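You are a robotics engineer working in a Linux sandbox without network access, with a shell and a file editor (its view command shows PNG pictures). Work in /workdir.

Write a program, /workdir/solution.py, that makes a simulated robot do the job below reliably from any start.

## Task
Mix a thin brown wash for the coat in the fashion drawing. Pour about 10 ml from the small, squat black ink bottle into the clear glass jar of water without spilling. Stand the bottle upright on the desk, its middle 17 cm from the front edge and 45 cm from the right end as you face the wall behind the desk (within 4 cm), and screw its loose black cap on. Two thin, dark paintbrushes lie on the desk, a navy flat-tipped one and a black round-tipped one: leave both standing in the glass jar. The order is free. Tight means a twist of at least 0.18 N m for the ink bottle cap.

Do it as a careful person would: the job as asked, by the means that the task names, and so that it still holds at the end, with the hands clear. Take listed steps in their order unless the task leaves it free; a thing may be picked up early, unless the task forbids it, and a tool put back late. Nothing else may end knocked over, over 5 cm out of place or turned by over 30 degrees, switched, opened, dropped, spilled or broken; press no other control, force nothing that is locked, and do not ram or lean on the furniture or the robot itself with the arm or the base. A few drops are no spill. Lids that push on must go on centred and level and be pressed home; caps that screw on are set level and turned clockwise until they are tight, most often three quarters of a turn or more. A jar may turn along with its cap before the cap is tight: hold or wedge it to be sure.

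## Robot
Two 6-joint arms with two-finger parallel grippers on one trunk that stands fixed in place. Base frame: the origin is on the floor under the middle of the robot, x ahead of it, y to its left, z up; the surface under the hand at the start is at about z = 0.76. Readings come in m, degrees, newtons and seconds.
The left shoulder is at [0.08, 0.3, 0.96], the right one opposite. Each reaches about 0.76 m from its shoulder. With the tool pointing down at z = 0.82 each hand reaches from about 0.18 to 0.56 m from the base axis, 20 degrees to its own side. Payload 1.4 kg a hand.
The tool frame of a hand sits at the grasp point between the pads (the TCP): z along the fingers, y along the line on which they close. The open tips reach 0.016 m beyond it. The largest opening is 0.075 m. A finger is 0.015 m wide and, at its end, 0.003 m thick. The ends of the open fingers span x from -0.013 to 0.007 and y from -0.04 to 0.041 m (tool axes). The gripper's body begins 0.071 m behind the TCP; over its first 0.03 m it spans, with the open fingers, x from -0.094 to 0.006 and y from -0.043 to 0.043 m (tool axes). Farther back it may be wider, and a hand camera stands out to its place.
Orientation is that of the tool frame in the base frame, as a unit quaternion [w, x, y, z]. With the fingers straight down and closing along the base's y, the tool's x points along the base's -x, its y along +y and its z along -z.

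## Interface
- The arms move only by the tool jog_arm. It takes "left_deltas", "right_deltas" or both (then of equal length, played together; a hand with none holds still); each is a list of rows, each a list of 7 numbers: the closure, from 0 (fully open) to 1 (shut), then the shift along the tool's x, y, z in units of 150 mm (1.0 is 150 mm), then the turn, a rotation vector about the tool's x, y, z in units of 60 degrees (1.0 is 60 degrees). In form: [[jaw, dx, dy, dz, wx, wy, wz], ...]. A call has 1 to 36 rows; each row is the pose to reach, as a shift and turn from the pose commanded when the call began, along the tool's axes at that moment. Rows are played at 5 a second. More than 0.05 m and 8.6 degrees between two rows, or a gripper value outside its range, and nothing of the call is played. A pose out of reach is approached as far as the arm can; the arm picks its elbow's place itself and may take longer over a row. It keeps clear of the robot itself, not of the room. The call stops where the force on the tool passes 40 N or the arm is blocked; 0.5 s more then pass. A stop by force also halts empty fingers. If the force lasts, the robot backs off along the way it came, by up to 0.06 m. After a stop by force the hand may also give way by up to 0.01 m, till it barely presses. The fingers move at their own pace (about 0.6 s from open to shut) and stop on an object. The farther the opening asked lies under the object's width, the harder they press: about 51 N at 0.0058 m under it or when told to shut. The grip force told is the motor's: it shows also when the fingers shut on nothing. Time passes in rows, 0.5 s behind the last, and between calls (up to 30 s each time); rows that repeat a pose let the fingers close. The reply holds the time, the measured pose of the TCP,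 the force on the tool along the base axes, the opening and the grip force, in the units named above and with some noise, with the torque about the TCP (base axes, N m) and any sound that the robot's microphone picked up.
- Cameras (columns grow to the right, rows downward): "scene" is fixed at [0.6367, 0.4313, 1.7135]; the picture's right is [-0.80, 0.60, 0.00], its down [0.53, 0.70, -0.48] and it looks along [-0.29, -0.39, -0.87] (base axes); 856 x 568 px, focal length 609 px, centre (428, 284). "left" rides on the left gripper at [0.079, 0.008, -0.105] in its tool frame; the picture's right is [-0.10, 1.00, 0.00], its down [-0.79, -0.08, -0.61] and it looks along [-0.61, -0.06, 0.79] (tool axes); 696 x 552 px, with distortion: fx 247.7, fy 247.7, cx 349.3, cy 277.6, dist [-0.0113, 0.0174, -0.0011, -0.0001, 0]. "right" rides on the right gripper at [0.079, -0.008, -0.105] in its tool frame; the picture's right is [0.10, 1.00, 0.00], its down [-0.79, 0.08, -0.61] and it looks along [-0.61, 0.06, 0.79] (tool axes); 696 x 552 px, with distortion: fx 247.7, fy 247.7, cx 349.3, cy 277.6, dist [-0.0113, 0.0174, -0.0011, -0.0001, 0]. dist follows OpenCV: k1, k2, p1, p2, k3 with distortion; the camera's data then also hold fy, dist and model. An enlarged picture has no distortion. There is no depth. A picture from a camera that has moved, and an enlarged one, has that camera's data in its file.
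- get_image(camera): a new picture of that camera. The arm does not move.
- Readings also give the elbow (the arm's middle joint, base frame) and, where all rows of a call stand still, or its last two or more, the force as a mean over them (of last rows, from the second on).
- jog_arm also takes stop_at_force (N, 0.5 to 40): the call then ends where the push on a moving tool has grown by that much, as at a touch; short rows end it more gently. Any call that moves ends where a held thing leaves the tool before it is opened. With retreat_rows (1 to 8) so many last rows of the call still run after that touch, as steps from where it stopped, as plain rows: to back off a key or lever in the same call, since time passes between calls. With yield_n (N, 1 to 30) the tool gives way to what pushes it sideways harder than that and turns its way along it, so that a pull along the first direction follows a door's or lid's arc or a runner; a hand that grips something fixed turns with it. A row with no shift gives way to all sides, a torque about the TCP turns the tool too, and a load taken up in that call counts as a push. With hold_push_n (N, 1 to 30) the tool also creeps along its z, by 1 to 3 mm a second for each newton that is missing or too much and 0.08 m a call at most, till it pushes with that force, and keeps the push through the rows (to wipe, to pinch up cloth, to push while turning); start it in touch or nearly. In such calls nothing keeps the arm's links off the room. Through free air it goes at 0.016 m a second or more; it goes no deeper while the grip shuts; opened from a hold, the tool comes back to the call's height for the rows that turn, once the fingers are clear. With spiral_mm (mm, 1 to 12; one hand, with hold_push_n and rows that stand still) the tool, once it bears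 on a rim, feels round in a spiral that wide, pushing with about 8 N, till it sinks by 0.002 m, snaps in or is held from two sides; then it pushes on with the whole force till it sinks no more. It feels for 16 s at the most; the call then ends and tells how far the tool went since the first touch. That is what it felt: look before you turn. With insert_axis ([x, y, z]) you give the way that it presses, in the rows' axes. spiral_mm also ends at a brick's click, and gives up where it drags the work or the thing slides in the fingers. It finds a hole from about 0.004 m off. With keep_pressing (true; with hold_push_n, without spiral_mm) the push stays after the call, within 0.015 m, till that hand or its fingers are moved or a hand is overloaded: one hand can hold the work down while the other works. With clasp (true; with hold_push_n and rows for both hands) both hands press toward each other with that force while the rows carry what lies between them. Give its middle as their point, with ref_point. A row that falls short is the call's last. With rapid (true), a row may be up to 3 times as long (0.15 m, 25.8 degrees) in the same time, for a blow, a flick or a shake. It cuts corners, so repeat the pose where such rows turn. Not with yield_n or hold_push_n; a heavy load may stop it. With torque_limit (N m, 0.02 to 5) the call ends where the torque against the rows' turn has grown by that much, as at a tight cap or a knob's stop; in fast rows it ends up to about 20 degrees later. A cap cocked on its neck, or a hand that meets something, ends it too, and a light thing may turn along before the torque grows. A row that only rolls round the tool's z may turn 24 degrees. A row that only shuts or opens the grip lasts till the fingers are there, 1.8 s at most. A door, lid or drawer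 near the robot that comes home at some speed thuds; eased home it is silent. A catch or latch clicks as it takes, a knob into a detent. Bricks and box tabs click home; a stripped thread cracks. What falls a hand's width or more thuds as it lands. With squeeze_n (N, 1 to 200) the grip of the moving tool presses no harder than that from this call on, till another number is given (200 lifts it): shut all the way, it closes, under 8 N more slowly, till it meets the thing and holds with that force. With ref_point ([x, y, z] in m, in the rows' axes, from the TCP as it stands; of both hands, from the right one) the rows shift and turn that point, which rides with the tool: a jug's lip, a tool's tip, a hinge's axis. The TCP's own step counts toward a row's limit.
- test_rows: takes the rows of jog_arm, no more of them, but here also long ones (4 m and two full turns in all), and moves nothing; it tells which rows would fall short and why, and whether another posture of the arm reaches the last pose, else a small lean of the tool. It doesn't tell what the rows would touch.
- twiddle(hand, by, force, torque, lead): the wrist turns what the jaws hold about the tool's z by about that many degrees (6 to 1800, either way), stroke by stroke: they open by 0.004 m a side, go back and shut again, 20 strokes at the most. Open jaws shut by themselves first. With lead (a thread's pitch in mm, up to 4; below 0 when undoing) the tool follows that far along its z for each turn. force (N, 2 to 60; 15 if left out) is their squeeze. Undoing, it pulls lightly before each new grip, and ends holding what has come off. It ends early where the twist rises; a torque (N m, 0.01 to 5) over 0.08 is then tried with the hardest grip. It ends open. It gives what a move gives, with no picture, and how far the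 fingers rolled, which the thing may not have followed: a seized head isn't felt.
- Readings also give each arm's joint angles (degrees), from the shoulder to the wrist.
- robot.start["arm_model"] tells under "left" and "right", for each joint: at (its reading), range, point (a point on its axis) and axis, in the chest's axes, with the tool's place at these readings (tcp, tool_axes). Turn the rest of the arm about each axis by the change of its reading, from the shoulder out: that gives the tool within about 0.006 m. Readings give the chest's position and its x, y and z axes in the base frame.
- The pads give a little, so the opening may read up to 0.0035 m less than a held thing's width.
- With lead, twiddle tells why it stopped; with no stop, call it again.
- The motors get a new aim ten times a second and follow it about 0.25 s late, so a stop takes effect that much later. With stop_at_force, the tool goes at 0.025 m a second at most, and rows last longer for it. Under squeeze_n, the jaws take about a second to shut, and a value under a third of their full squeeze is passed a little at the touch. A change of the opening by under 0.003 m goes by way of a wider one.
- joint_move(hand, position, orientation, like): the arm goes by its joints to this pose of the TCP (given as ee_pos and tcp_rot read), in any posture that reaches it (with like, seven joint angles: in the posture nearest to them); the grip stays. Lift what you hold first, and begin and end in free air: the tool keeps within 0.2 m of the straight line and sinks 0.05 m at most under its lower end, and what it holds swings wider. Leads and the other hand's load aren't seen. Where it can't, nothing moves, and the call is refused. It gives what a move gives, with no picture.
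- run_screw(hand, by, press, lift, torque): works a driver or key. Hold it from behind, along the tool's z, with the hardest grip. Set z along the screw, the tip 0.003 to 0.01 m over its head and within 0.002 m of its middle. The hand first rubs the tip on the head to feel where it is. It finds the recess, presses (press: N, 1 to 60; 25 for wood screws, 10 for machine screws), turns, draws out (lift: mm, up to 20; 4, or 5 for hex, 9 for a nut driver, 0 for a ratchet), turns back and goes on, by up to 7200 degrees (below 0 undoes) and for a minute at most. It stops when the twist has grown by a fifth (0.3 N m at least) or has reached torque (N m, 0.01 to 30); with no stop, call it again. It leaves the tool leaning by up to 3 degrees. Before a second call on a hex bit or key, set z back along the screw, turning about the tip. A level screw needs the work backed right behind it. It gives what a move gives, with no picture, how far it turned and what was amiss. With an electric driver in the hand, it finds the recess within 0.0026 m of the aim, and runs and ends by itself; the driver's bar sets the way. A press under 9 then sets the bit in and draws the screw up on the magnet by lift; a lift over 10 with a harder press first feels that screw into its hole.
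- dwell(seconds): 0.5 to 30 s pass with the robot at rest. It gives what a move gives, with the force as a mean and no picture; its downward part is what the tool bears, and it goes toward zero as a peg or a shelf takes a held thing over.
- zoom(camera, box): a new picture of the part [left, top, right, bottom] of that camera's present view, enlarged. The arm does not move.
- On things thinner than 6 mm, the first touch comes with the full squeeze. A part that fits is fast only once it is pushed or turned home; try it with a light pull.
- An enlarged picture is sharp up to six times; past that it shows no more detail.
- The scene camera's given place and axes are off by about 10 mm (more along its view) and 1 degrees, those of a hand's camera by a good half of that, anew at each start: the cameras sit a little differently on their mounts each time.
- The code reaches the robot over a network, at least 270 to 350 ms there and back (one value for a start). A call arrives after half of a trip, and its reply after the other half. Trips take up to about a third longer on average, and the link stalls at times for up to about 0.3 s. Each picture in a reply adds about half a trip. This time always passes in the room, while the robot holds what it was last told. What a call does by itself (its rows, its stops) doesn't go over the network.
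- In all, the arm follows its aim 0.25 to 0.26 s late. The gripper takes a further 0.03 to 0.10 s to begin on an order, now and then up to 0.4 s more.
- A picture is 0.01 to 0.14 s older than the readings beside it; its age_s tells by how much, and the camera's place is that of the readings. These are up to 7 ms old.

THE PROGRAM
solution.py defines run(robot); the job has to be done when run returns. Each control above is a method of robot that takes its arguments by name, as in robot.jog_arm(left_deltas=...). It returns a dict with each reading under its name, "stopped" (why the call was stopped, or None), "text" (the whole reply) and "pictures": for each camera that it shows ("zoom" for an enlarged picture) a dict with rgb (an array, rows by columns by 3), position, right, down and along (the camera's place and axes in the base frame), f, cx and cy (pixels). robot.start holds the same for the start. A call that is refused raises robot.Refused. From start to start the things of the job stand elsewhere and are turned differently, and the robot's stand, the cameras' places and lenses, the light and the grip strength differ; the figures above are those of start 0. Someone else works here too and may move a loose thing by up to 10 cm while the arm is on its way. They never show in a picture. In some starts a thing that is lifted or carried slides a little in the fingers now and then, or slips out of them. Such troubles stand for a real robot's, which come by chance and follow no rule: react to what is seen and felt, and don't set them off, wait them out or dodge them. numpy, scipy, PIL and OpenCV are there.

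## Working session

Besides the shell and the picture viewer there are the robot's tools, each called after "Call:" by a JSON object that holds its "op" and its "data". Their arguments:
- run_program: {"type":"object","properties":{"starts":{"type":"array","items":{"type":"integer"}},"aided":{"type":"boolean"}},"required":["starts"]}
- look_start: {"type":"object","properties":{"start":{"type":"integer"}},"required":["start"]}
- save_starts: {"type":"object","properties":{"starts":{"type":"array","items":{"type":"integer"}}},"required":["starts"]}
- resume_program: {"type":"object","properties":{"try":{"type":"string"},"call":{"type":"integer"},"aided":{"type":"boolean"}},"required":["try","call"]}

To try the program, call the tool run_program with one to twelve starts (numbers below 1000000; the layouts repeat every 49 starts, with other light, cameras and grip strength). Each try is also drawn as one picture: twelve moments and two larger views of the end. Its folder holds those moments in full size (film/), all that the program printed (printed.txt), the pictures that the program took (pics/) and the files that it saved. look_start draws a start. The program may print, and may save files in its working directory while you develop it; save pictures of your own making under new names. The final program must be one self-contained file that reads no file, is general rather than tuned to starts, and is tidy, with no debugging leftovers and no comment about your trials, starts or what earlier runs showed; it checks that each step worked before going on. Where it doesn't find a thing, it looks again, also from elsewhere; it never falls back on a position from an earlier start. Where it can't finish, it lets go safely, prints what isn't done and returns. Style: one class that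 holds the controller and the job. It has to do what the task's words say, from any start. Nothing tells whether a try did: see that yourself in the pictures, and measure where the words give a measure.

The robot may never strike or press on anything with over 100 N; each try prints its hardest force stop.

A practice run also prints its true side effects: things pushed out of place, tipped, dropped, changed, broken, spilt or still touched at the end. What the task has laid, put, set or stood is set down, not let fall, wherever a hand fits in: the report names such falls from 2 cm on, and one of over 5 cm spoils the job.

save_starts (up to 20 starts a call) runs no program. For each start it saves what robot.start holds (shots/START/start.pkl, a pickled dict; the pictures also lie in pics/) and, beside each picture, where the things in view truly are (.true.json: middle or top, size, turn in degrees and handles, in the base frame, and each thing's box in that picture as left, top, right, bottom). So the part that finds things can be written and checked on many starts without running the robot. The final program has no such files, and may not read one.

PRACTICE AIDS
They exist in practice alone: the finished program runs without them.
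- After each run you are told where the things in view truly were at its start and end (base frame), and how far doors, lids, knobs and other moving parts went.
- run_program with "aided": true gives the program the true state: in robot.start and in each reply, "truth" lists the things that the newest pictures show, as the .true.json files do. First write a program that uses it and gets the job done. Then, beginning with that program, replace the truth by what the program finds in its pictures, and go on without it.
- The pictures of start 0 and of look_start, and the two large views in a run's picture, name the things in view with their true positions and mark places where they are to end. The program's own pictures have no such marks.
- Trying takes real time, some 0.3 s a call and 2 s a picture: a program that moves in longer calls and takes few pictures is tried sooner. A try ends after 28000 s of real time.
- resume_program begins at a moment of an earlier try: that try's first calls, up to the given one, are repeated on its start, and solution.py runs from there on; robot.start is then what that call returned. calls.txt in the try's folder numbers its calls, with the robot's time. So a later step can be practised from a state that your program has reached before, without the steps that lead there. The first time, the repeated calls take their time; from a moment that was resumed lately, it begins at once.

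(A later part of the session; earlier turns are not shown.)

```bash
cd /workdir && ls -la . src dev && wc -l src/* solution.py && cat src/10_head.py
```

```text
.:
total 152
drwxr-xr-x 10 agent agent   4096 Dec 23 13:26 .
drwxr-xr-x 22 root  root    4096 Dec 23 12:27 ..
drwxr-xr-x  2 agent agent   4096 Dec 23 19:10 __pycache__
drwxr-xr-x  2 agent agent   4096 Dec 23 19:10 dev
drwxr-xr-x  2 agent agent   4096 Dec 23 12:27 pics
drwxr-xr-x 28 agent agent   4096 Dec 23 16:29 runs
drwxr-xr-x 54 agent agent   4096 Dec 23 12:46 shots
-rw-r--r--  1 agent agent 112431 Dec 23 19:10 solution.py
drwxr-xr-x  2 agent agent   4096 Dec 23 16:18 src
drwxr-xr-x  3 agent agent   4096 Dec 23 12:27 start0
drwxr-xr-x  2 agent agent   4096 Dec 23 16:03 view

dev:
total 304
drwxr-xr-x  2 agent agent   4096 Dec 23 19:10 .
drwxr-xr-x 10 agent agent   4096 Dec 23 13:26 ..
-rwxr-xr-x  1 agent agent    159 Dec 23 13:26 build.sh
-rw-r--r--  1 agent agent 112387 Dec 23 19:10 core.py
-rw-r--r--  1 agent agent   8650 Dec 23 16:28 devbase.py
-rw-r--r--  1 agent agent    685 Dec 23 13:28 e1.py
-rw-r--r--  1 agent agent   2967 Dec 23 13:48 e2.py
-rw-r--r--  1 agent agent   2209 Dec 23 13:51 e3.py
-rw-r--r--  1 agent agent   2405 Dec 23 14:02 e4.py
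-rw-r--r--  1 agent agent   4129 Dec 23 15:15 e5.py
-rw-r--r--  1 agent agent   2045 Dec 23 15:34 e6.py
-rw-r--r--  1 agent agent    292 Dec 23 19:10 ed.py
-rw-r--r--  1 agent agent      1 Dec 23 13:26 empty.py
-rw-r--r--  1 agent agent   2732 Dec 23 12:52 exp2.py
-rw-r--r--  1 agent agent   1550 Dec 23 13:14 exp3.py
-rw-r--r--  1 agent agent    871 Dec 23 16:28 full.py
-rw-r--r--  1 agent agent   2050 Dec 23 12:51 kin.py
-rw-r--r--  1 agent agent   2039 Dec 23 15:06 ld.py
-rwxr-xr-x  1 agent agent     89 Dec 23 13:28 mk.sh
-rw-r--r--  1 agent agent   5821 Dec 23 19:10 mock.py
-rw-r--r--  1 agent agent    894 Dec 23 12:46 mont.py
-rwxr-xr-x  1 agent agent     79 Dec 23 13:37 py
-rw-r--r--  1 agent agent   3508 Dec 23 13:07 reg.py
-rw-r--r--  1 agent agent    614 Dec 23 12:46 summ.py
-rw-r--r--  1 agent agent   1174 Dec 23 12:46 summ2.py
-rw-r--r--  1 agent agent    908 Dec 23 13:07 t.py
-rw-r--r--  1 agent agent   1109 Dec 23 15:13 t10.py
-rw-r--r--  1 agent agent   1595 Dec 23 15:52 t11.py
-rw-r--r--  1 agent agent    813 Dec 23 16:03 t12.py
-rw-r--r--  1 agent agent    582 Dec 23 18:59 t13.py
-rw-r--r--  1 agent agent    185 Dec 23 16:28 t14.py
-rw-r--r--  1 agent agent    255 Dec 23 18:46 t15.py
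-rw-r--r--  1 agent agent    549 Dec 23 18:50 t16.py
-rw-r--r--  1 agent agent    718 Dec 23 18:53 t17.py
-rw-r--r--  1 agent agent   1737 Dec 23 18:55 t18.py
-rw-r--r--  1 agent agent   1375 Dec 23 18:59 t19.py
-rw-r--r--  1 agent agent   1393 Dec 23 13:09 t2.py
-rw-r--r--  1 agent agent   2630 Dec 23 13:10 t3.py
-rw-r--r--  1 agent agent   1668 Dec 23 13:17 t4.py
-rw-r--r--  1 agent agent   1288 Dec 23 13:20 t5.py
-rw-r--r--  1 agent agent   2344 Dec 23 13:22 t6.py
-rw-r--r--  1 agent agent    338 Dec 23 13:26 t7.py
-rw-r--r--  1 agent agent   1166 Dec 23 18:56 t8.py
-rw-r--r--  1 agent agent    491 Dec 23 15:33 t9.py
-rw-r--r--  1 agent agent    952 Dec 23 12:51 util.py

src:
total 144
drwxr-xr-x  2 agent agent  4096 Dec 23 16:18 .
drwxr-xr-x 10 agent agent  4096 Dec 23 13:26 ..
-rw-r--r--  1 agent agent  5045 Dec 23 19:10 10_head.py
-rw-r--r--  1 agent agent  8715 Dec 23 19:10 20_geom.py
-rw-r--r--  1 agent agent  9591 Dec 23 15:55 30_vision.py
-rw-r--r--  1 agent agent  1922 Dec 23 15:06 40_find.py
-rw-r--r--  1 agent agent 15656 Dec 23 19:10 42_things.py
-rw-r--r--  1 agent agent 17042 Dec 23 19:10 50_control.py
-rw-r--r--  1 agent agent 10963 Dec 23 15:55 60_survey.py
-rw-r--r--  1 agent agent 17433 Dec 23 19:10 70_handle.py
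-rw-r--r--  1 agent agent 26020 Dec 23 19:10 80_job.py
-rw-r--r--  1 agent agent    44 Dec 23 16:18 90_run.py
    74 src/10_head.py
   237 src/20_geom.py
   186 src/30_vision.py
    38 src/40_find.py
   262 src/42_things.py
   311 src/50_control.py
   212 src/60_survey.py
   327 src/70_handle.py
   494 src/80_job.py
     4 src/90_run.py
  2145 solution.py
  4290 total
"""Mix an ink wash: pour the ink, cap the bottle and stand it at its place, stand two brushes in the jar.

The arms' readings are off by degrees, so the job begins with a survey: the hand cameras are located against
the grain of the desk as the scene camera sees it, which calibrates all cameras and both arms in one frame.
Lengths are in metres, angles in degrees, poses are 4 x 4 matrices in the base frame.
"""
from itertools import islice, product
from types import SimpleNamespace

import cv2
import numpy as np
from scipy import ndimage
from scipy.optimize import least_squares
from scipy.spatial.distance import cdist
from scipy.spatial.transform import Rotation

EX, EY, EZ = np.eye(3)
DESK = 0.76

# The robot.
SIDE = {'left': 1, 'right': -1}
OTHER = {'left': 'right', 'right': 'left'}
LINKS = (((0.02, 0, 0), EY), ((0, 0, 0.264), EY), ((-0.06, 0, 0.245), EY), ((0, 0, 0.074), EX), ((0, 0, 0.1663), EZ))
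JOINT_AXES = (2, 1, 1, 1, 0, 2)
TCP_OFFSET = 0.044
LIMITS = np.array([[-120, 120], [-88, 118], [20, 175], [-88, 88], [-88, 88], [-118, 118]], float)
FRICTION = np.array([0.15, 0.6, 0.43, 0.32, 0.28, 0.3])      # how far a joint rests short of its aim
STIFFNESS = np.radians([80, 80, 80, 10, 10, 10])             # N m per degree
SAG = np.array([0, 0.07, 0.05, 0.5, 0.3, 0])                 # unread bending per N m of gravity
PLAY = np.array([0, 0.05, 0.0, 0.12, 0.04, 0])               # unread play that gravity takes up
MASSES = ((1, (0, 0, 0.13), 1.2), (2, (-0.05, 0, 0.125), 0.8), (3, (0, 0, 0.05), 0.4), (4, (0, 0, 0.03), 0.35),
          (5, (0, 0, -0.09), 0.6))
OPEN = 0.075
TIP, PAD = 0.016, np.array([-0.002, 0, 0.007])                # the fingers' end, and the middle of their pads
FINGER_TIPS = np.array([[0.006, -0.039, 0.0155], [0.006, 0.039, 0.0155]])
# Usual errors of an arm: joint zeros, turn and shift of its camera, turn and shift of its foot (degrees, mm).
ERROR_MEAN = np.r_[0, -0.1, -0.2, np.zeros(10), -0.9, 0, 0, 0, -2.5]
ERROR_SPREAD = np.r_[0.35, 0.35, 0.55, 2.8, 2, 2, 0.5, 0.5, 0.5, 5, 5, 9, 0.2, 0.3, 0.2, 12, 2, 3]
SLACK = 0.14                                                 # unread play of the first joint

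# The room: boxes in the desk's frame that the arms keep out of (lamps, tall things at the back, wall, trolley).
KEEP_OUT = (((0.24, 0.1, 1.215), (2, 0.53, 3)), ((0.24, 1.5, 1.1), (2, 3, 3)), ((0.52, -2, 0), (2, 3, DESK + 0.11)),
            ((0.39, -2, 0), (2, 0.35, DESK + 0.07)), ((0.64, -2, 0), (2, 3, 3)), ((0.1, -2, 0), (2, -0.03, DESK + 0.12)))

# The things. Turned shapes are (radius, height) from the bottom up; the bottle's is its black part above the label.
BOTTLE = np.array([(0, 24), (22.7, 24), (22.7, 27), (21.5, 30), (18.5, 33.5), (14, 36.3), (10.5, 37.5), (10.5, 48),
                   (0, 48)]) / 1000
CAPPED = np.r_[BOTTLE[:6], np.array([(13.3, 36.6), (13.3, 49.3), (12.6, 50), (0, 50)]) / 1000]
CAP = np.array([(0, 0), (12.6, 0), (13.3, 0.7), (13.3, 12), (0, 12)]) / 1000
JAR_RADIUS, JAR_HEIGHT, JAR_MOUTH, JAR_FLOOR, WATER_RADIUS = 0.04, 0.108, 0.031, 0.007, 0.0375
# From the tip of the bristles: where the ferrule begins, where the dark handle begins and ends, the whole length.
BRUSHES = {'black brush': (0.012, 0.043, 0.16, 0.16), 'navy brush': (0.01, 0.045, 0.192, 0.201)}
BRUSH_RADIUS = 0.0023
BOTTLE_WIDTH, BOTTLE_HEIGHT, CAPPED_HEIGHT, LIP = 0.0454, 0.048, 0.05, np.array([-0.0095, 0, 0.048])
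CAP_WIDTH, CAP_HEIGHT, BITE = 0.0266, 0.012, 0.0105          # the fingers reach so far down the cap's side
POSTS = {'jar': (0.042, DESK + 0.11), 'bottle': (0.024, DESK + 0.051), 'cap': (0.014, DESK + 0.012)}
WIDTHS = {'bottle': BOTTLE_WIDTH, 'cap': CAP_WIDTH, **{name: 2 * BRUSH_RADIUS for name in BRUSHES}}
SQUEEZES = {'bottle': 55, 'cap': 45, **dict.fromkeys(BRUSHES, 35)}
WEIGHTS = {'bottle': 0.9}
CLEARANCE = 0.017                                            # the fingers open by so much more than a thing's width
# Balls (place along the thing's axis, radius) that cover a thing in the hand.
COVERS = {'bottle': np.array([(0.022, 0.032)]), 'cap': np.array([(0.006, 0.015)]),
          **{name: np.c_[np.linspace(0, sizes[3], 15), np.full(15, 0.004)] for name, sizes in BRUSHES.items()}}
HIGH_FLOOR, LOW_FLOOR = DESK + 0.13, DESK + 0.008    # how low the arms go before and after the things are known

# The job.
GOAL = np.array([0.17, 0.45, DESK])                  # the bottle's place in the desk's frame
POUR_TILT = 90.5                                     # at which about 10 ml have left the bottle
TIGHT = 0.4                                          # N m, with a margin for the wrist's friction
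THREAD = 400                                         # more than the cap turns from the neck to its seat
DRAG = 0.08                                          # how far a cap out of reach is drawn at a time
STROKE = 14                                          # how far the cap can be turned either way beside a second hand
HEADINGS = np.arange(-180, 180, 15.0)
PATIENCE = 2800                                      # seconds after which nothing is tried anew
```

```bash
cd /workdir && cat src/80_job.py
```

```text
    # ------------------------------------------------------------ pouring

    def pouring(self, hand, held, heading, tilt):
        """Tool poses that tip the bottle's mouth down over the jar, away from a heading. While the bottle is
        nearly upright it stays beside the jar, on the shoulder's side."""
        jar, t = self.place('jar'), np.radians(tilt)[..., None]
        home = (shoulder(hand) - jar) * (1, 1, 0)
        beside = max(np.linalg.norm(home) - 0.44, 0.08) * np.maximum(1 - t / np.radians(50), 0) * unit(home)
        height = JAR_HEIGHT + 0.009 + BOTTLE_HEIGHT * np.maximum(np.cos(t), 0) + (BOTTLE_WIDTH / 2 + LIP[0]) * np.sin(t)
        R = rot(EZ, heading) @ rot(EY, -tilt)
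        return pose(R, jar + beside + 0.008 * rot(EZ, heading)[..., 0] + height * EZ - R @ LIP) @ inv(held.T)

    def best_pour(self, hand, held):
        """The score of the best heading to pour from, and that heading."""
        heading, tilt = np.meshgrid(np.arange(-180, 180, 7.5), (0, 15, 30, 45, 60, 75, POUR_TILT + 3), indexing='ij')
        poses = self.pouring(hand, held, heading, tilt)
        score = self.ease(hand, poses, BOTTLE_WIDTH, ('bottle', 'other'), 0.004, loaded=False)
        score -= np.nan_to_num(np.abs(np.diff(self.solve(hand, poses), axis=1)).max((1, 2))) / 40
        return score.max(), heading[np.argmax(score), 0]

    def pour_plan(self):
        """The hand that pours and its grasp, after bringing the bottle nearer if need be."""
        for _ in range(3):
            plans = []
            for hand, lean in product(SIDE, (-8, 0, 8)):
                poses = self.grasps('bottle', [lean])
                score, grasp = self.best_grasp(hand, 'bottle', poses)
                pour = self.best_pour(hand, self.grasped('bottle', self.where['bottle'], poses[0]))[0]
                plans.append((score + pour - abs(lean) / 30, pour, hand, grasp))
            score, _, hand, grasp = max(plans, key=lambda plan: plan[0])
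            if score > -9:
                return hand, grasp
            _, pour, hand, _ = max(plans, key=lambda plan: plan[1])
            if pour < -9:
                break
            self.carry('bottle', *self.working_spots(hand, 'bottle'))
        raise RuntimeError('no hand can pour from the bottle into the jar')

    def tipped(self, hand):
        return np.degrees(np.arccos(np.clip((self.tcp(hand) @ self.held[hand].T)[2, 2], -1, 1)))

    def tip(self, hand, heading, tilt, speed):
        """Tips the bottle on from where it is."""
        tilts = np.linspace(self.tipped(hand), tilt, 3 + int(abs(tilt - self.tipped(hand))))
        path = self.solve(hand, self.pouring(hand, self.held[hand], np.full(len(tilts), heading), tilts))
        if joint_room(path).min() < -2 or self.follow(hand, np.r_[[self.joints(hand)], path[1:]], speed):
            raise RuntimeError('the bottle cannot be tipped')

    def pour(self):
        """Tips the bottle over the jar to the angle at which 10 ml have run out, and stands it ready for its cap."""
        hand, grasp = self.pour_plan()
        spots = self.capping_spots()
        self.pick(hand, 'bottle', grasp)
        for _ in range(4):
            self.measure_held(hand)
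            score, heading = self.best_pour(hand, self.held[hand])
            if score < -9:
                raise RuntimeError('the bottle cannot be brought over the jar')
            self.travel(hand, self.pouring(hand, self.held[hand], heading, np.zeros(())), level=True, speed=0.7)
            if self.confirm_jar(OTHER[hand]) < 0.004:
                break
            spots = self.capping_spots()
        try:
            self.measure_held(hand)
            self.tip(hand, heading, 55, 0.6)
            if not self.measure_held(hand):
                raise RuntimeError('the bottle does not sit well in the hand')
            self.tip(hand, heading, 70, 0.3)
            self.settle(hand, self.pouring(hand, self.held[hand], heading, np.array(70.0)), 0.0015)
            self.tip(hand, heading, 82, 0.06)
            self.measure_held(hand)
            self.tip(hand, heading, POUR_TILT, 0.06)
            if self.tipped(hand) < POUR_TILT - 0.7:
                self.tip(hand, heading, 2 * POUR_TILT - self.tipped(hand), 0.06)
            self.call('dwell', seconds=5)
            self.check_hold(hand)
            self.done.add('ink poured')
        finally:
            if self.holding(hand):
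                self.tip(hand, heading, 0, 0.6)
        self.put(hand, *spots)

    # ------------------------------------------------------------ fetching the cap

    def drag_cap(self, hand):
        """Draws a far cap nearer with the shut fingertips, the hand lying on its side; tells whether it could."""
        cap = on_desk(self.place('cap'))
        toward = heading_of(cap - shoulder(hand))
        heading, lean, roll = grid(toward + np.arange(-45, 46, 7.5), np.arange(35, 71, 2.5), (-90, 90))
        R, way = leaning(heading, lean) @ rot(EZ, roll), rot(EZ, heading)[..., 0]
        poses = pose(R, cap + 0.004 * way + 0.0065 * EZ - TIP * R[..., 2])
        waits, ends = shifted(poses, 0.04 * EZ - 0.05 * way), shifted(poses, -DRAG * way)
        score = self.ease(hand, np.stack([waits, shifted(poses, 0.015 * EZ), poses, ends], 1), 0, ('desk', 'other', 'cap'))
        track = cap - way[:, None] * np.linspace(0.02, DRAG, 7)[:, None]
        score += np.minimum(self.gap(track, ['cap']) / 0.02, 1).mean(1) - lean / 40 - np.abs(heading - toward) / 60
        if score.max() < -9:
            return False
        k = np.argmax(score)
        self.park(OTHER[hand])
        self.confirm_jar(OTHER[hand])
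        self.jaw[hand] = 0.04
        self.travel(hand, waits[k])
        self.look(hand)
        self.recheck(hand, 'cap')
        begin, self.jaw[hand] = shifted(poses[k], on_desk(self.place('cap')) - cap), 0
        self.shift(hand, shifted(begin, 0.015 * EZ), tolerance=0.0015, point=TIP * EZ)
        self.shift(hand, begin, 0.15, tolerance=0.001, point=TIP * EZ)
        self.shift(hand, shifted(begin, -DRAG * way[k]), 0.15)
        self.shift(hand, shifted(self.tcp(hand), 0.012 * EZ + 0.004 * way[k]), 0.15)
        self.shift(hand, shifted(self.tcp(hand), 0.03 * EZ - 0.03 * way[k]))
        self.grip(hand, 0.04)
        self.note('cap', shifted(self.where['cap'], (0.007 - DRAG) * way[k]))
        self.recheck(hand, 'cap')
        return True

    def meeting(self, hand):
        """A tool pose at which a hand holds out the cap, and one in the cap's frame for the other to take it."""
        other, n = OTHER[hand], 40000
        R = leaning(self.random.uniform(-150, 150, n), self.random.uniform(0, 100, n))
        gives = pose(R @ rot(EZ, self.random.uniform(-180, 180, n)),
                     self.random.uniform((0.24, -0.16, DESK + 0.04), (0.55, 0.16, DESK + 0.19), (n, 3)))
        takes = pose(rot(EZ, self.random.choice((-90, 90), n)), (CAP_HEIGHT - TIP) * EZ)
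        q, p = (self.solve(arm, np.stack([T, backed(T, 0.05)], 1))
                for arm, T in ((hand, gives), (other, gives @ self.held[hand].T @ takes)))
        rough = np.minimum(np.minimum(joint_room(q).min(1), joint_room(p).min(1)) / 15, 1)
        rough = np.where(rough > 0.2, rough + 3 * (DESK - gives[:, 2, 3]), -99)
        best = np.argsort(-rough)[:300]
        room = np.minimum(self.room(hand, q[best].reshape(-1, 6), ignore=('other',)),
                          self.room(other, p[best].reshape(-1, 6), 0.045, ('other',))).reshape(len(best), -1).min(1)
        score = rough[best] + np.where(room > 0.01, np.minimum(room / 0.03, 1), -99)
        for k in best[np.argsort(-score)[:np.sum(score > -9)]]:
            if min(self.room(other, p[k], 0.045, loaded=False, other=mine).min() for mine in q[k]) > 0.002:
                return gives[k], takes[k]
        raise RuntimeError('the hands find no place to meet')

    def hand_over(self, hand):
        """Passes the cap to the other hand, which takes it from its closed top."""
        other, held = OTHER[hand], self.held[hand]
        self.measure_held(hand)
        give, take = self.meeting(hand)
        self.travel(hand, give)
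        self.measure_held(hand)
        self.jaw[other] = CAP_WIDTH + 0.02
        self.travel(other, backed(self.tcp(hand) @ held.T @ take, 0.05))
        self.measure_held(hand)
        T = self.tcp(hand) @ held.T
        self.shift(other, backed(T @ take, 0.025), tolerance=0.0015)
        self.shift(other, T @ take, 0.25, tolerance=0.0008)
        self.hold(other, 'cap', T, cap_at(on_desk((0, 0), CAP_HEIGHT)))
        self.let_go(hand)
        self.shift(hand, backed(self.tcp(hand), 0.05))
        self.check_hold(other)
        self.park(hand)

    def turn_cap_over(self, hand):
        """Gets a cap that lies open side up into a hand, by way of the other; tells whether they could reach it."""
        for _ in range(3):
            score, grasp = self.best_grasp(OTHER[hand], 'cap', self.grasps('cap', np.arange(0, 53, 2.5)))
            if score > 0:
                self.pick(OTHER[hand], 'cap', grasp)
                self.hand_over(OTHER[hand])
                return True
            if not self.drag_cap(OTHER[hand]):
                break
        return False

    def fetch_cap(self, hand):
        """Gets the cap into a hand, open side away from it."""
        self.place('cap')
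        if self.where['cap'][2, 2] > 0:
            if self.turn_cap_over(hand):
                return
            if not self.turn_cap_over(OTHER[hand]):
                raise RuntimeError('the cap is out of reach')
            self.put(OTHER[hand], *self.working_spots(hand, 'cap'))
        for _ in range(3):
            score, grasp = self.best_grasp(hand, 'cap', self.grasps('cap', [0]))
            if score > 0:
                return self.pick(hand, 'cap', grasp)
            self.carry('cap', *self.working_spots(hand, 'cap'))
        raise RuntimeError('the cap cannot be grasped')

    # ------------------------------------------------------------ screwing the cap on

    def capping_spots(self):
        """Spots near the goal where the cap can be screwed on, if possible also tightened, and how good they are."""
        for hand in sorted(SIDE, key=lambda hand: np.linalg.norm(shoulder(hand) - apply(self.desk, GOAL))):
            spots, bonus = self.working_spots(hand, 'bottle')
            if len(spots):
                return self.bracing_spots(spots, bonus)
        raise RuntimeError('there is no free place for the bottle')

    def capping_plan(self):
        """The hand that turns the cap, its heading at the start of a stroke, and the stroke's angle."""
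        for _ in range(3):
            spot = on_desk(self.place('bottle'))
            plans = [(hand, *(values[0] for values in self.sweeps(hand, spot[None]))) for hand in SIDE]
            plans = [plan for plan in plans if plan[2] >= 90]
            if plans:
                return min(plans, key=lambda plan: np.linalg.norm(shoulder(plan[0]) - apply(self.desk, GOAL)))
            self.carry('bottle', *self.capping_spots())
        raise RuntimeError('no hand can turn the cap')

    def over_neck(self, hand, heading, height):
        """The tool pose that holds the cap level over the bottle, with its top at a height."""
        return cap_at(on_desk(self.place('bottle'), height), heading) @ inv(self.held[hand].T)

    def lay_cap_on(self, hand, heading):
        """Lays the cap on the bottle's neck; tells whether it has gone over it."""
        self.travel(hand, self.over_neck(hand, heading, 0.12))
        if not self.measure_held(hand) or tilt_of(self.held[hand].T) > 15:
            raise RuntimeError('the cap does not sit well in the hand')
        self.look(hand)
        self.recheck(hand, 'bottle')
        self.shift(hand, self.over_neck(hand, heading, 0.085), 0.6)
        self.measure_held(hand)
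        self.recheck(hand, 'bottle')
        rim = apply(self.held[hand].T, CAP_HEIGHT * EZ)
        self.shift(hand, self.over_neck(hand, heading, 0.065), tolerance=0.0006, point=rim)
        self.shift(hand, self.over_neck(hand, heading, 0.053), 0.15)
        self.bear_down(hand, 6)
        self.bear_down(hand, 10)
        if (self.tcp(hand) @ self.held[hand].T)[2, 3] > DESK + 0.0565:
            self.bear_down(hand, 0)
            self.shift(hand, self.over_neck(hand, heading, 0.1), 0.3)
            return False
        return True

    def turn_cap(self, hand, heading, sweep):
        """Turns the cap clockwise, pressing on it so that the desk holds the bottle, and lets go of it."""
        held = self.held[hand]
        try:
            self.bear_down(hand, 14)
            poses = cap_at((self.tcp(hand) @ held.T)[:3, 3], heading - np.linspace(0, sweep, 60)) @ inv(held.T)
            if self.follow(hand, self.solve(hand, poses)):
                raise RuntimeError('the cap cannot be turned')
        finally:
            self.bear_down(hand, 0)
            self.note('bottle', pose(p=on_desk((self.tcp(hand) @ held.T)[:3, 3])))
            self.let_go(hand)
            self.slide(hand, hover(self.tcp(hand)))

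    def start_cap(self):
        """Sets the cap on the bottle and gives it its first turn."""
        hand, heading, sweep = self.capping_plan()
        self.fetch_cap(hand)
        if not any(self.lay_cap_on(hand, heading) for _ in range(3)):
            raise RuntimeError('the cap does not go over the neck')
        self.done.add('cap on')
        self.turn_cap(hand, heading, sweep)
        self.turned += sweep

    def run_cap_down(self):
        """Turns the cap to the end of its thread, where the bottle begins to turn along."""
        while self.turned < THREAD:
            hand, heading, sweep = self.capping_plan()
            sweep = min(sweep, THREAD + 15 - self.turned)
            self.park(OTHER[hand])
            grasp = cap_at(on_desk(self.place('bottle'), CAPPED_HEIGHT - BITE + TIP), heading)
            self.close_in(hand, 'bottle', grasp, CAP_WIDTH + CLEARANCE)
            self.hold(hand, 'cap', cap_at(self.place('bottle') + CAPPED_HEIGHT * EZ))
            self.turn_cap(hand, heading, sweep)
            self.turned += sweep
        self.recheck(hand, 'bottle')
        self.done.add('cap screwed down')

    # ------------------------------------------------------------ tightening the cap

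    def best_brace(self, spot):
        """How well one hand can turn the cap of a bottle at a spot while the other, facing it, holds the body:
        the score, the turning hand, its tool pose at the start of a stroke, and the other's tool pose."""
        heading, lean, low = grid(np.arange(-180, 180, 7.5), (-30, -40), (50, 54))
        R = leaning(heading + np.array([[STROKE], [-STROKE]]), lean)
        first, last = pose(R, spot + 0.0425 * EZ - TIP * R[..., 2])
        holds = pinches(spot + 0.01 * EZ - 0.004 * rot(EZ, heading)[..., 0], leaning(heading, low))
        turns, holds = np.stack([first, last, hover(first)], 1), np.stack([holds, aside(holds), hover(holds)], 1)
        plans = []
        for hand in SIDE:
            score = self.ease(OTHER[hand], holds, BOTTLE_WIDTH + 0.02, ('bottle', 'other', 'desk'))
            good = np.nonzero(score > 0)[0]
            if len(good):
                score[good] += self.ease(hand, turns[good], CAP_WIDTH + 0.014, ('bottle', 'other'), 0.005, loaded=False)
            plans += [(score[k] - 2, hand, k) for k in good if score[k] > 0]
        for score, hand, k in sorted(plans, reverse=True)[:12]:
            q, p = self.solve(hand, turns[k]), self.solve(OTHER[hand], holds[k])
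            if all(self.room(hand, q[:n], CAP_WIDTH, ('bottle', 'fingers'), False, p[j]).min() > 0.002
                   for n, j in ((2, 0), (3, 1))):
                return score, hand, first[k], holds[k, 0]
        return -99, None, None, None

    def bracing_spots(self, spots, bonus):
        """The best few of some spots, near the goal, at which the cap can be tightened; all if there is none."""
        far = np.linalg.norm(spots - apply(self.desk, GOAL), axis=1)
        bonus = bonus - 4 * far + 1.5 * (far < 0.021)
        good = list(islice((k for k in np.argsort(-bonus)[:150] if self.best_brace(spots[k])[0] > 0.8), 3))
        return (spots[good], bonus[good]) if good else (spots, bonus)

    def twist(self, hand):
        return self.now[hand + '_torque'][2]

    def ratchet(self, hand):
        """Turns the cap while the other hand holds the bottle, and back with the bottle let go, till two strokes
        in a row have ended at the twist of a tight cap."""
        other, begin, tight = OTHER[hand], self.tcp(hand), 0
        angles = np.linspace(0, 2 * STROKE, 29)
        path = self.solve(hand, pivot(rot(EZ, -angles), apply(begin, TIP * EZ)) @ begin)
        for _ in range(18):
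            self.shut(other, 'bottle', BOTTLE_WIDTH)
            for k in range(0, 28, 4):
                if self.follow(hand, path[k:k + 5], 0.3) or self.twist(hand) > TIGHT:
                    break
            tight = tight + 1 if self.twist(hand) > TIGHT else 0
            self.send(hand, [self.joints(hand)] * 2)
            self.grip(other, BOTTLE_WIDTH + 0.014)
            if tight == 2:
                return
            self.follow(hand, path[k + 4::-1], 0.6)
        raise RuntimeError('the cap does not get tight')

    def tighten_cap(self):
        for _ in range(3):
            score, hand, turn, hold = self.best_brace(on_desk(self.place('bottle')))
            if score > -9:
                break
            spots = self.free_spots('bottle')
            self.carry('bottle', *self.bracing_spots(spots, np.zeros(len(spots))))
        else:
            raise RuntimeError('the hands cannot both reach the bottle')
        other, turn = OTHER[hand], inv(self.where['bottle']) @ turn
        self.park(hand)
        self.confirm_jar(hand)
        hold = self.approach(other, 'bottle', hold, BOTTLE_WIDTH + 0.02)
        self.shift(other, aside(hold))
        self.close_in(hand, 'bottle', self.where['bottle'] @ turn, CAP_WIDTH + 0.014)
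        try:
            self.shut(hand, 'cap', CAP_WIDTH)
            self.shift(other, hold, 0.25, tolerance=0.001, point=TIP * EZ)
            self.ratchet(hand)
            self.done.add('cap tight')
        finally:
            self.grip(other, BOTTLE_WIDTH + 0.02)
            self.slide(other, aside(hold))
            self.grip(hand, CAP_WIDTH + 0.014)
            self.slide(hand, hover(self.tcp(hand)))
        self.recheck(hand, 'bottle')
        self.park(hand)
        self.park(other)

    def stand_bottle(self):
        offsets = np.stack(grid(*[np.linspace(-0.016, 0.016, 5)] * 2, [0]), -1)
        for _ in range(4):
            if np.linalg.norm((self.place('bottle') - apply(self.desk, GOAL))[:2]) < 0.027:
                return self.done.add('bottle in its place')
            self.carry('bottle', apply(self.desk, GOAL + offsets), -100 * np.linalg.norm(offsets, axis=1))
        raise RuntimeError('the bottle cannot be brought to its place')

    # ------------------------------------------------------------ the brushes

    def dips(self):
        """Poses of a brush that stands in the jar, leaning a little toward the rim, spun about itself in every way."""
        azimuth, tilt, spin = grid(np.arange(0, 360, 45), (7, 15, 23), HEADINGS)
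        tips = self.place('jar') - 0.065 * np.tan(np.radians(tilt))[:, None] * rot(EZ, azimuth)[..., 0]
        return pose(rot(EZ, azimuth) @ rot(EY, tilt) @ rot(EZ, spin - azimuth), tips + (JAR_FLOOR + 0.002) * EZ)

    def best_dip(self, hand, held):
        """The score of the best way to stand a brush in the jar, and the tool's poses: above, in and drawn back."""
        dips = self.dips()
        inside = dips @ inv(held.T)
        poses = np.stack([shifted(inside, 0.125 * dips[:, :3, 2]), inside, backed(inside, 0.03, 0.02)], 1)
        rough = np.minimum(joint_room(self.solve(hand, poses)).min(1) / 15, 1) - tilt_of(dips) / 60
        best = np.argsort(-rough + self.random.uniform(0, 0.3, len(rough)))[:60]
        score = self.ease(hand, poses[best], 0.02, ('other',), 0.005, loaded=False) - tilt_of(dips[best]) / 60
        return score.max(), poses[best[np.argmax(score)]]

    def brush_grips(self, name):
        """The grasps with which a brush can be stood in the jar, wherever it lies, as score, hand and tool pose."""
        grasps, grips = self.grasps(name, np.arange(-30, 51, 10)), []
        for hand, grasp in product(SIDE, grasps[(inv(self.where[name]) @ grasps)[:, 2, 3] > 0.11]):
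            score = self.best_dip(hand, self.grasped(name, self.where[name], grasp))[0] - tilt_of(grasp) / 100
            if score > -9:
                grips.append((score, hand, grasp))
        return sorted(grips, key=lambda grip: -grip[0])

    def brush_ease(self, hand, grasps):
        return self.ease(hand, np.stack([grasps, hover(grasps)], 1), 2 * BRUSH_RADIUS + CLEARANCE, ('desk', 'other'))

    def brush_plan(self, name):
        """The hand and the grasp that take a brush to the jar, after laying it down anew if need be."""
        for _ in range(3):
            grips = self.brush_grips(name)
            if not grips:
                break
            scores = [score + self.brush_ease(hand, grasp[None])[0] for score, hand, grasp in grips]
            if max(scores) > -9:
                return grips[np.argmax(scores)][1:]
            spots = self.free_spots(name)
            moves, bonus = placings(spots) @ pose(p=self.place(name) * (-1, -1, 0)), -9.0
            for score, hand, grasp in grips[:4]:
                ease = np.full(len(moves), -99.0)
                best = np.argsort(-joint_room(self.solve(hand, hover(moves @ grasp))))[:1000]
                ease[best] = self.brush_ease(hand, moves[best] @ grasp)
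                bonus = np.maximum(bonus, score + 2 * ease)
            self.carry(name, spots, bonus.reshape(len(spots), -1))
        raise RuntimeError(f'no hand can take the {name} to the jar')

    def count_standing(self):
        """How many brushes stand in the jar; they become obstacles."""
        jar = self.place('jar')
        hand = min(SIDE, key=lambda hand: np.linalg.norm(shoulder(hand) - jar))
        self.park(OTHER[hand])
        views = self.observe(hand, jar + 0.1 * EZ)
        self.park(hand)
        views.append(self.zoom('scene', self.scene, around(jar + 0.1 * EZ, 0.11), 140))
        found = find_standing([view for view in views if view is not None], jar)
        for k, T in enumerate(found):
            for along in (0.125, 0.14, 0.16) + (0.18, 0.2) * (len(found) > 1):
                point = apply(T, along * EZ)
                self.posts[f'handle {k} {along}'] = (point, 0.006, point[2])
        return len(found)

    def dip_brush(self, name):
        """Takes a brush off the desk, lowers it into the jar and lets go of it there."""
        hand, grasp = self.brush_plan(name)
        self.pick(hand, name, grasp)
        for _ in range(4):
            self.measure_held(hand)
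            score, (above, inside, away) = self.best_dip(hand, self.held[hand])
            if score < -9:
                raise RuntimeError(f'the {name} cannot be brought into the jar')
            self.travel(hand, above, speed=0.8)
            if self.confirm_jar(OTHER[hand]) < 0.004:
                break
        self.check_hold(hand)
        self.settle(hand, above, 0.002)
        if self.slide(hand, inside, 0.35, tolerance=0.002):
            self.shift(hand, above)
            raise RuntimeError(f'the {name} does not go into the jar')
        self.let_go(hand)
        self.shift(hand, away, 0.3)

    def stand_brush(self, name):
        others = sum(f'{other} in the jar' in self.done for other in BRUSHES)
        if name in self.where or self.count_standing() <= others:
            self.dip_brush(name)
            if self.count_standing() <= others:
                raise RuntimeError(f'the {name} is not to be seen in the jar')
        self.done.add(f'{name} in the jar')

    # ------------------------------------------------------------ the job

    def recover(self):
        """Sets down what the hands hold and draws them back; where the things are has to be seen anew."""
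        for hand in sorted(SIDE, key=self.holding):
            self.anchor(hand)
            if self.holding(hand):
                spots = self.free_spots(self.held[hand].name)
                self.put(hand, spots, -5 * np.linalg.norm(spots - self.tcp(hand)[:3, 3], axis=1))
            elif self.room(hand, self.joints(hand))[0] < 0.02:
                self.slide(hand, hover(self.tcp(hand)))
            self.park(hand)
        self.where.clear()
        self.troubled = False

    def attempt(self, step, *arguments):
        """Runs a step, after clearing up behind one that failed."""
        try:
            if self.troubled:
                self.recover()
            step(*arguments)
        except (RuntimeError, self.robot.Refused) as trouble:
            print(f'Trouble: {trouble}.')
            self.troubled = True

    def begin(self):
        self.take_stock(self.survey())
        self.done.add('desk surveyed')

    def work(self):
        steps = (('desk surveyed', None, self.begin),
                 ('ink poured', 'desk surveyed', self.pour),
                 ('cap on', 'desk surveyed', self.start_cap),
                 ('cap screwed down', 'cap on', self.run_cap_down),
                 ('cap tight', 'cap screwed down', self.tighten_cap),
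                 ('bottle in its place', 'desk surveyed', self.stand_bottle),
                 *((f'{name} in the jar', 'desk surveyed', self.stand_brush, name) for name in BRUSHES))
        for goal, need, *step in steps:
            for _ in range(6):
                if goal not in self.done and need in self.done | {None} and self.now['time_s'] < PATIENCE:
                    self.attempt(*step)
        for hand in SIDE:
            self.attempt(self.park, hand)
        missing = [step[0] for step in steps if step[0] not in self.done]
        print('Not done: ' + ', '.join(missing) + '.' if missing else 'The job is done.')
```

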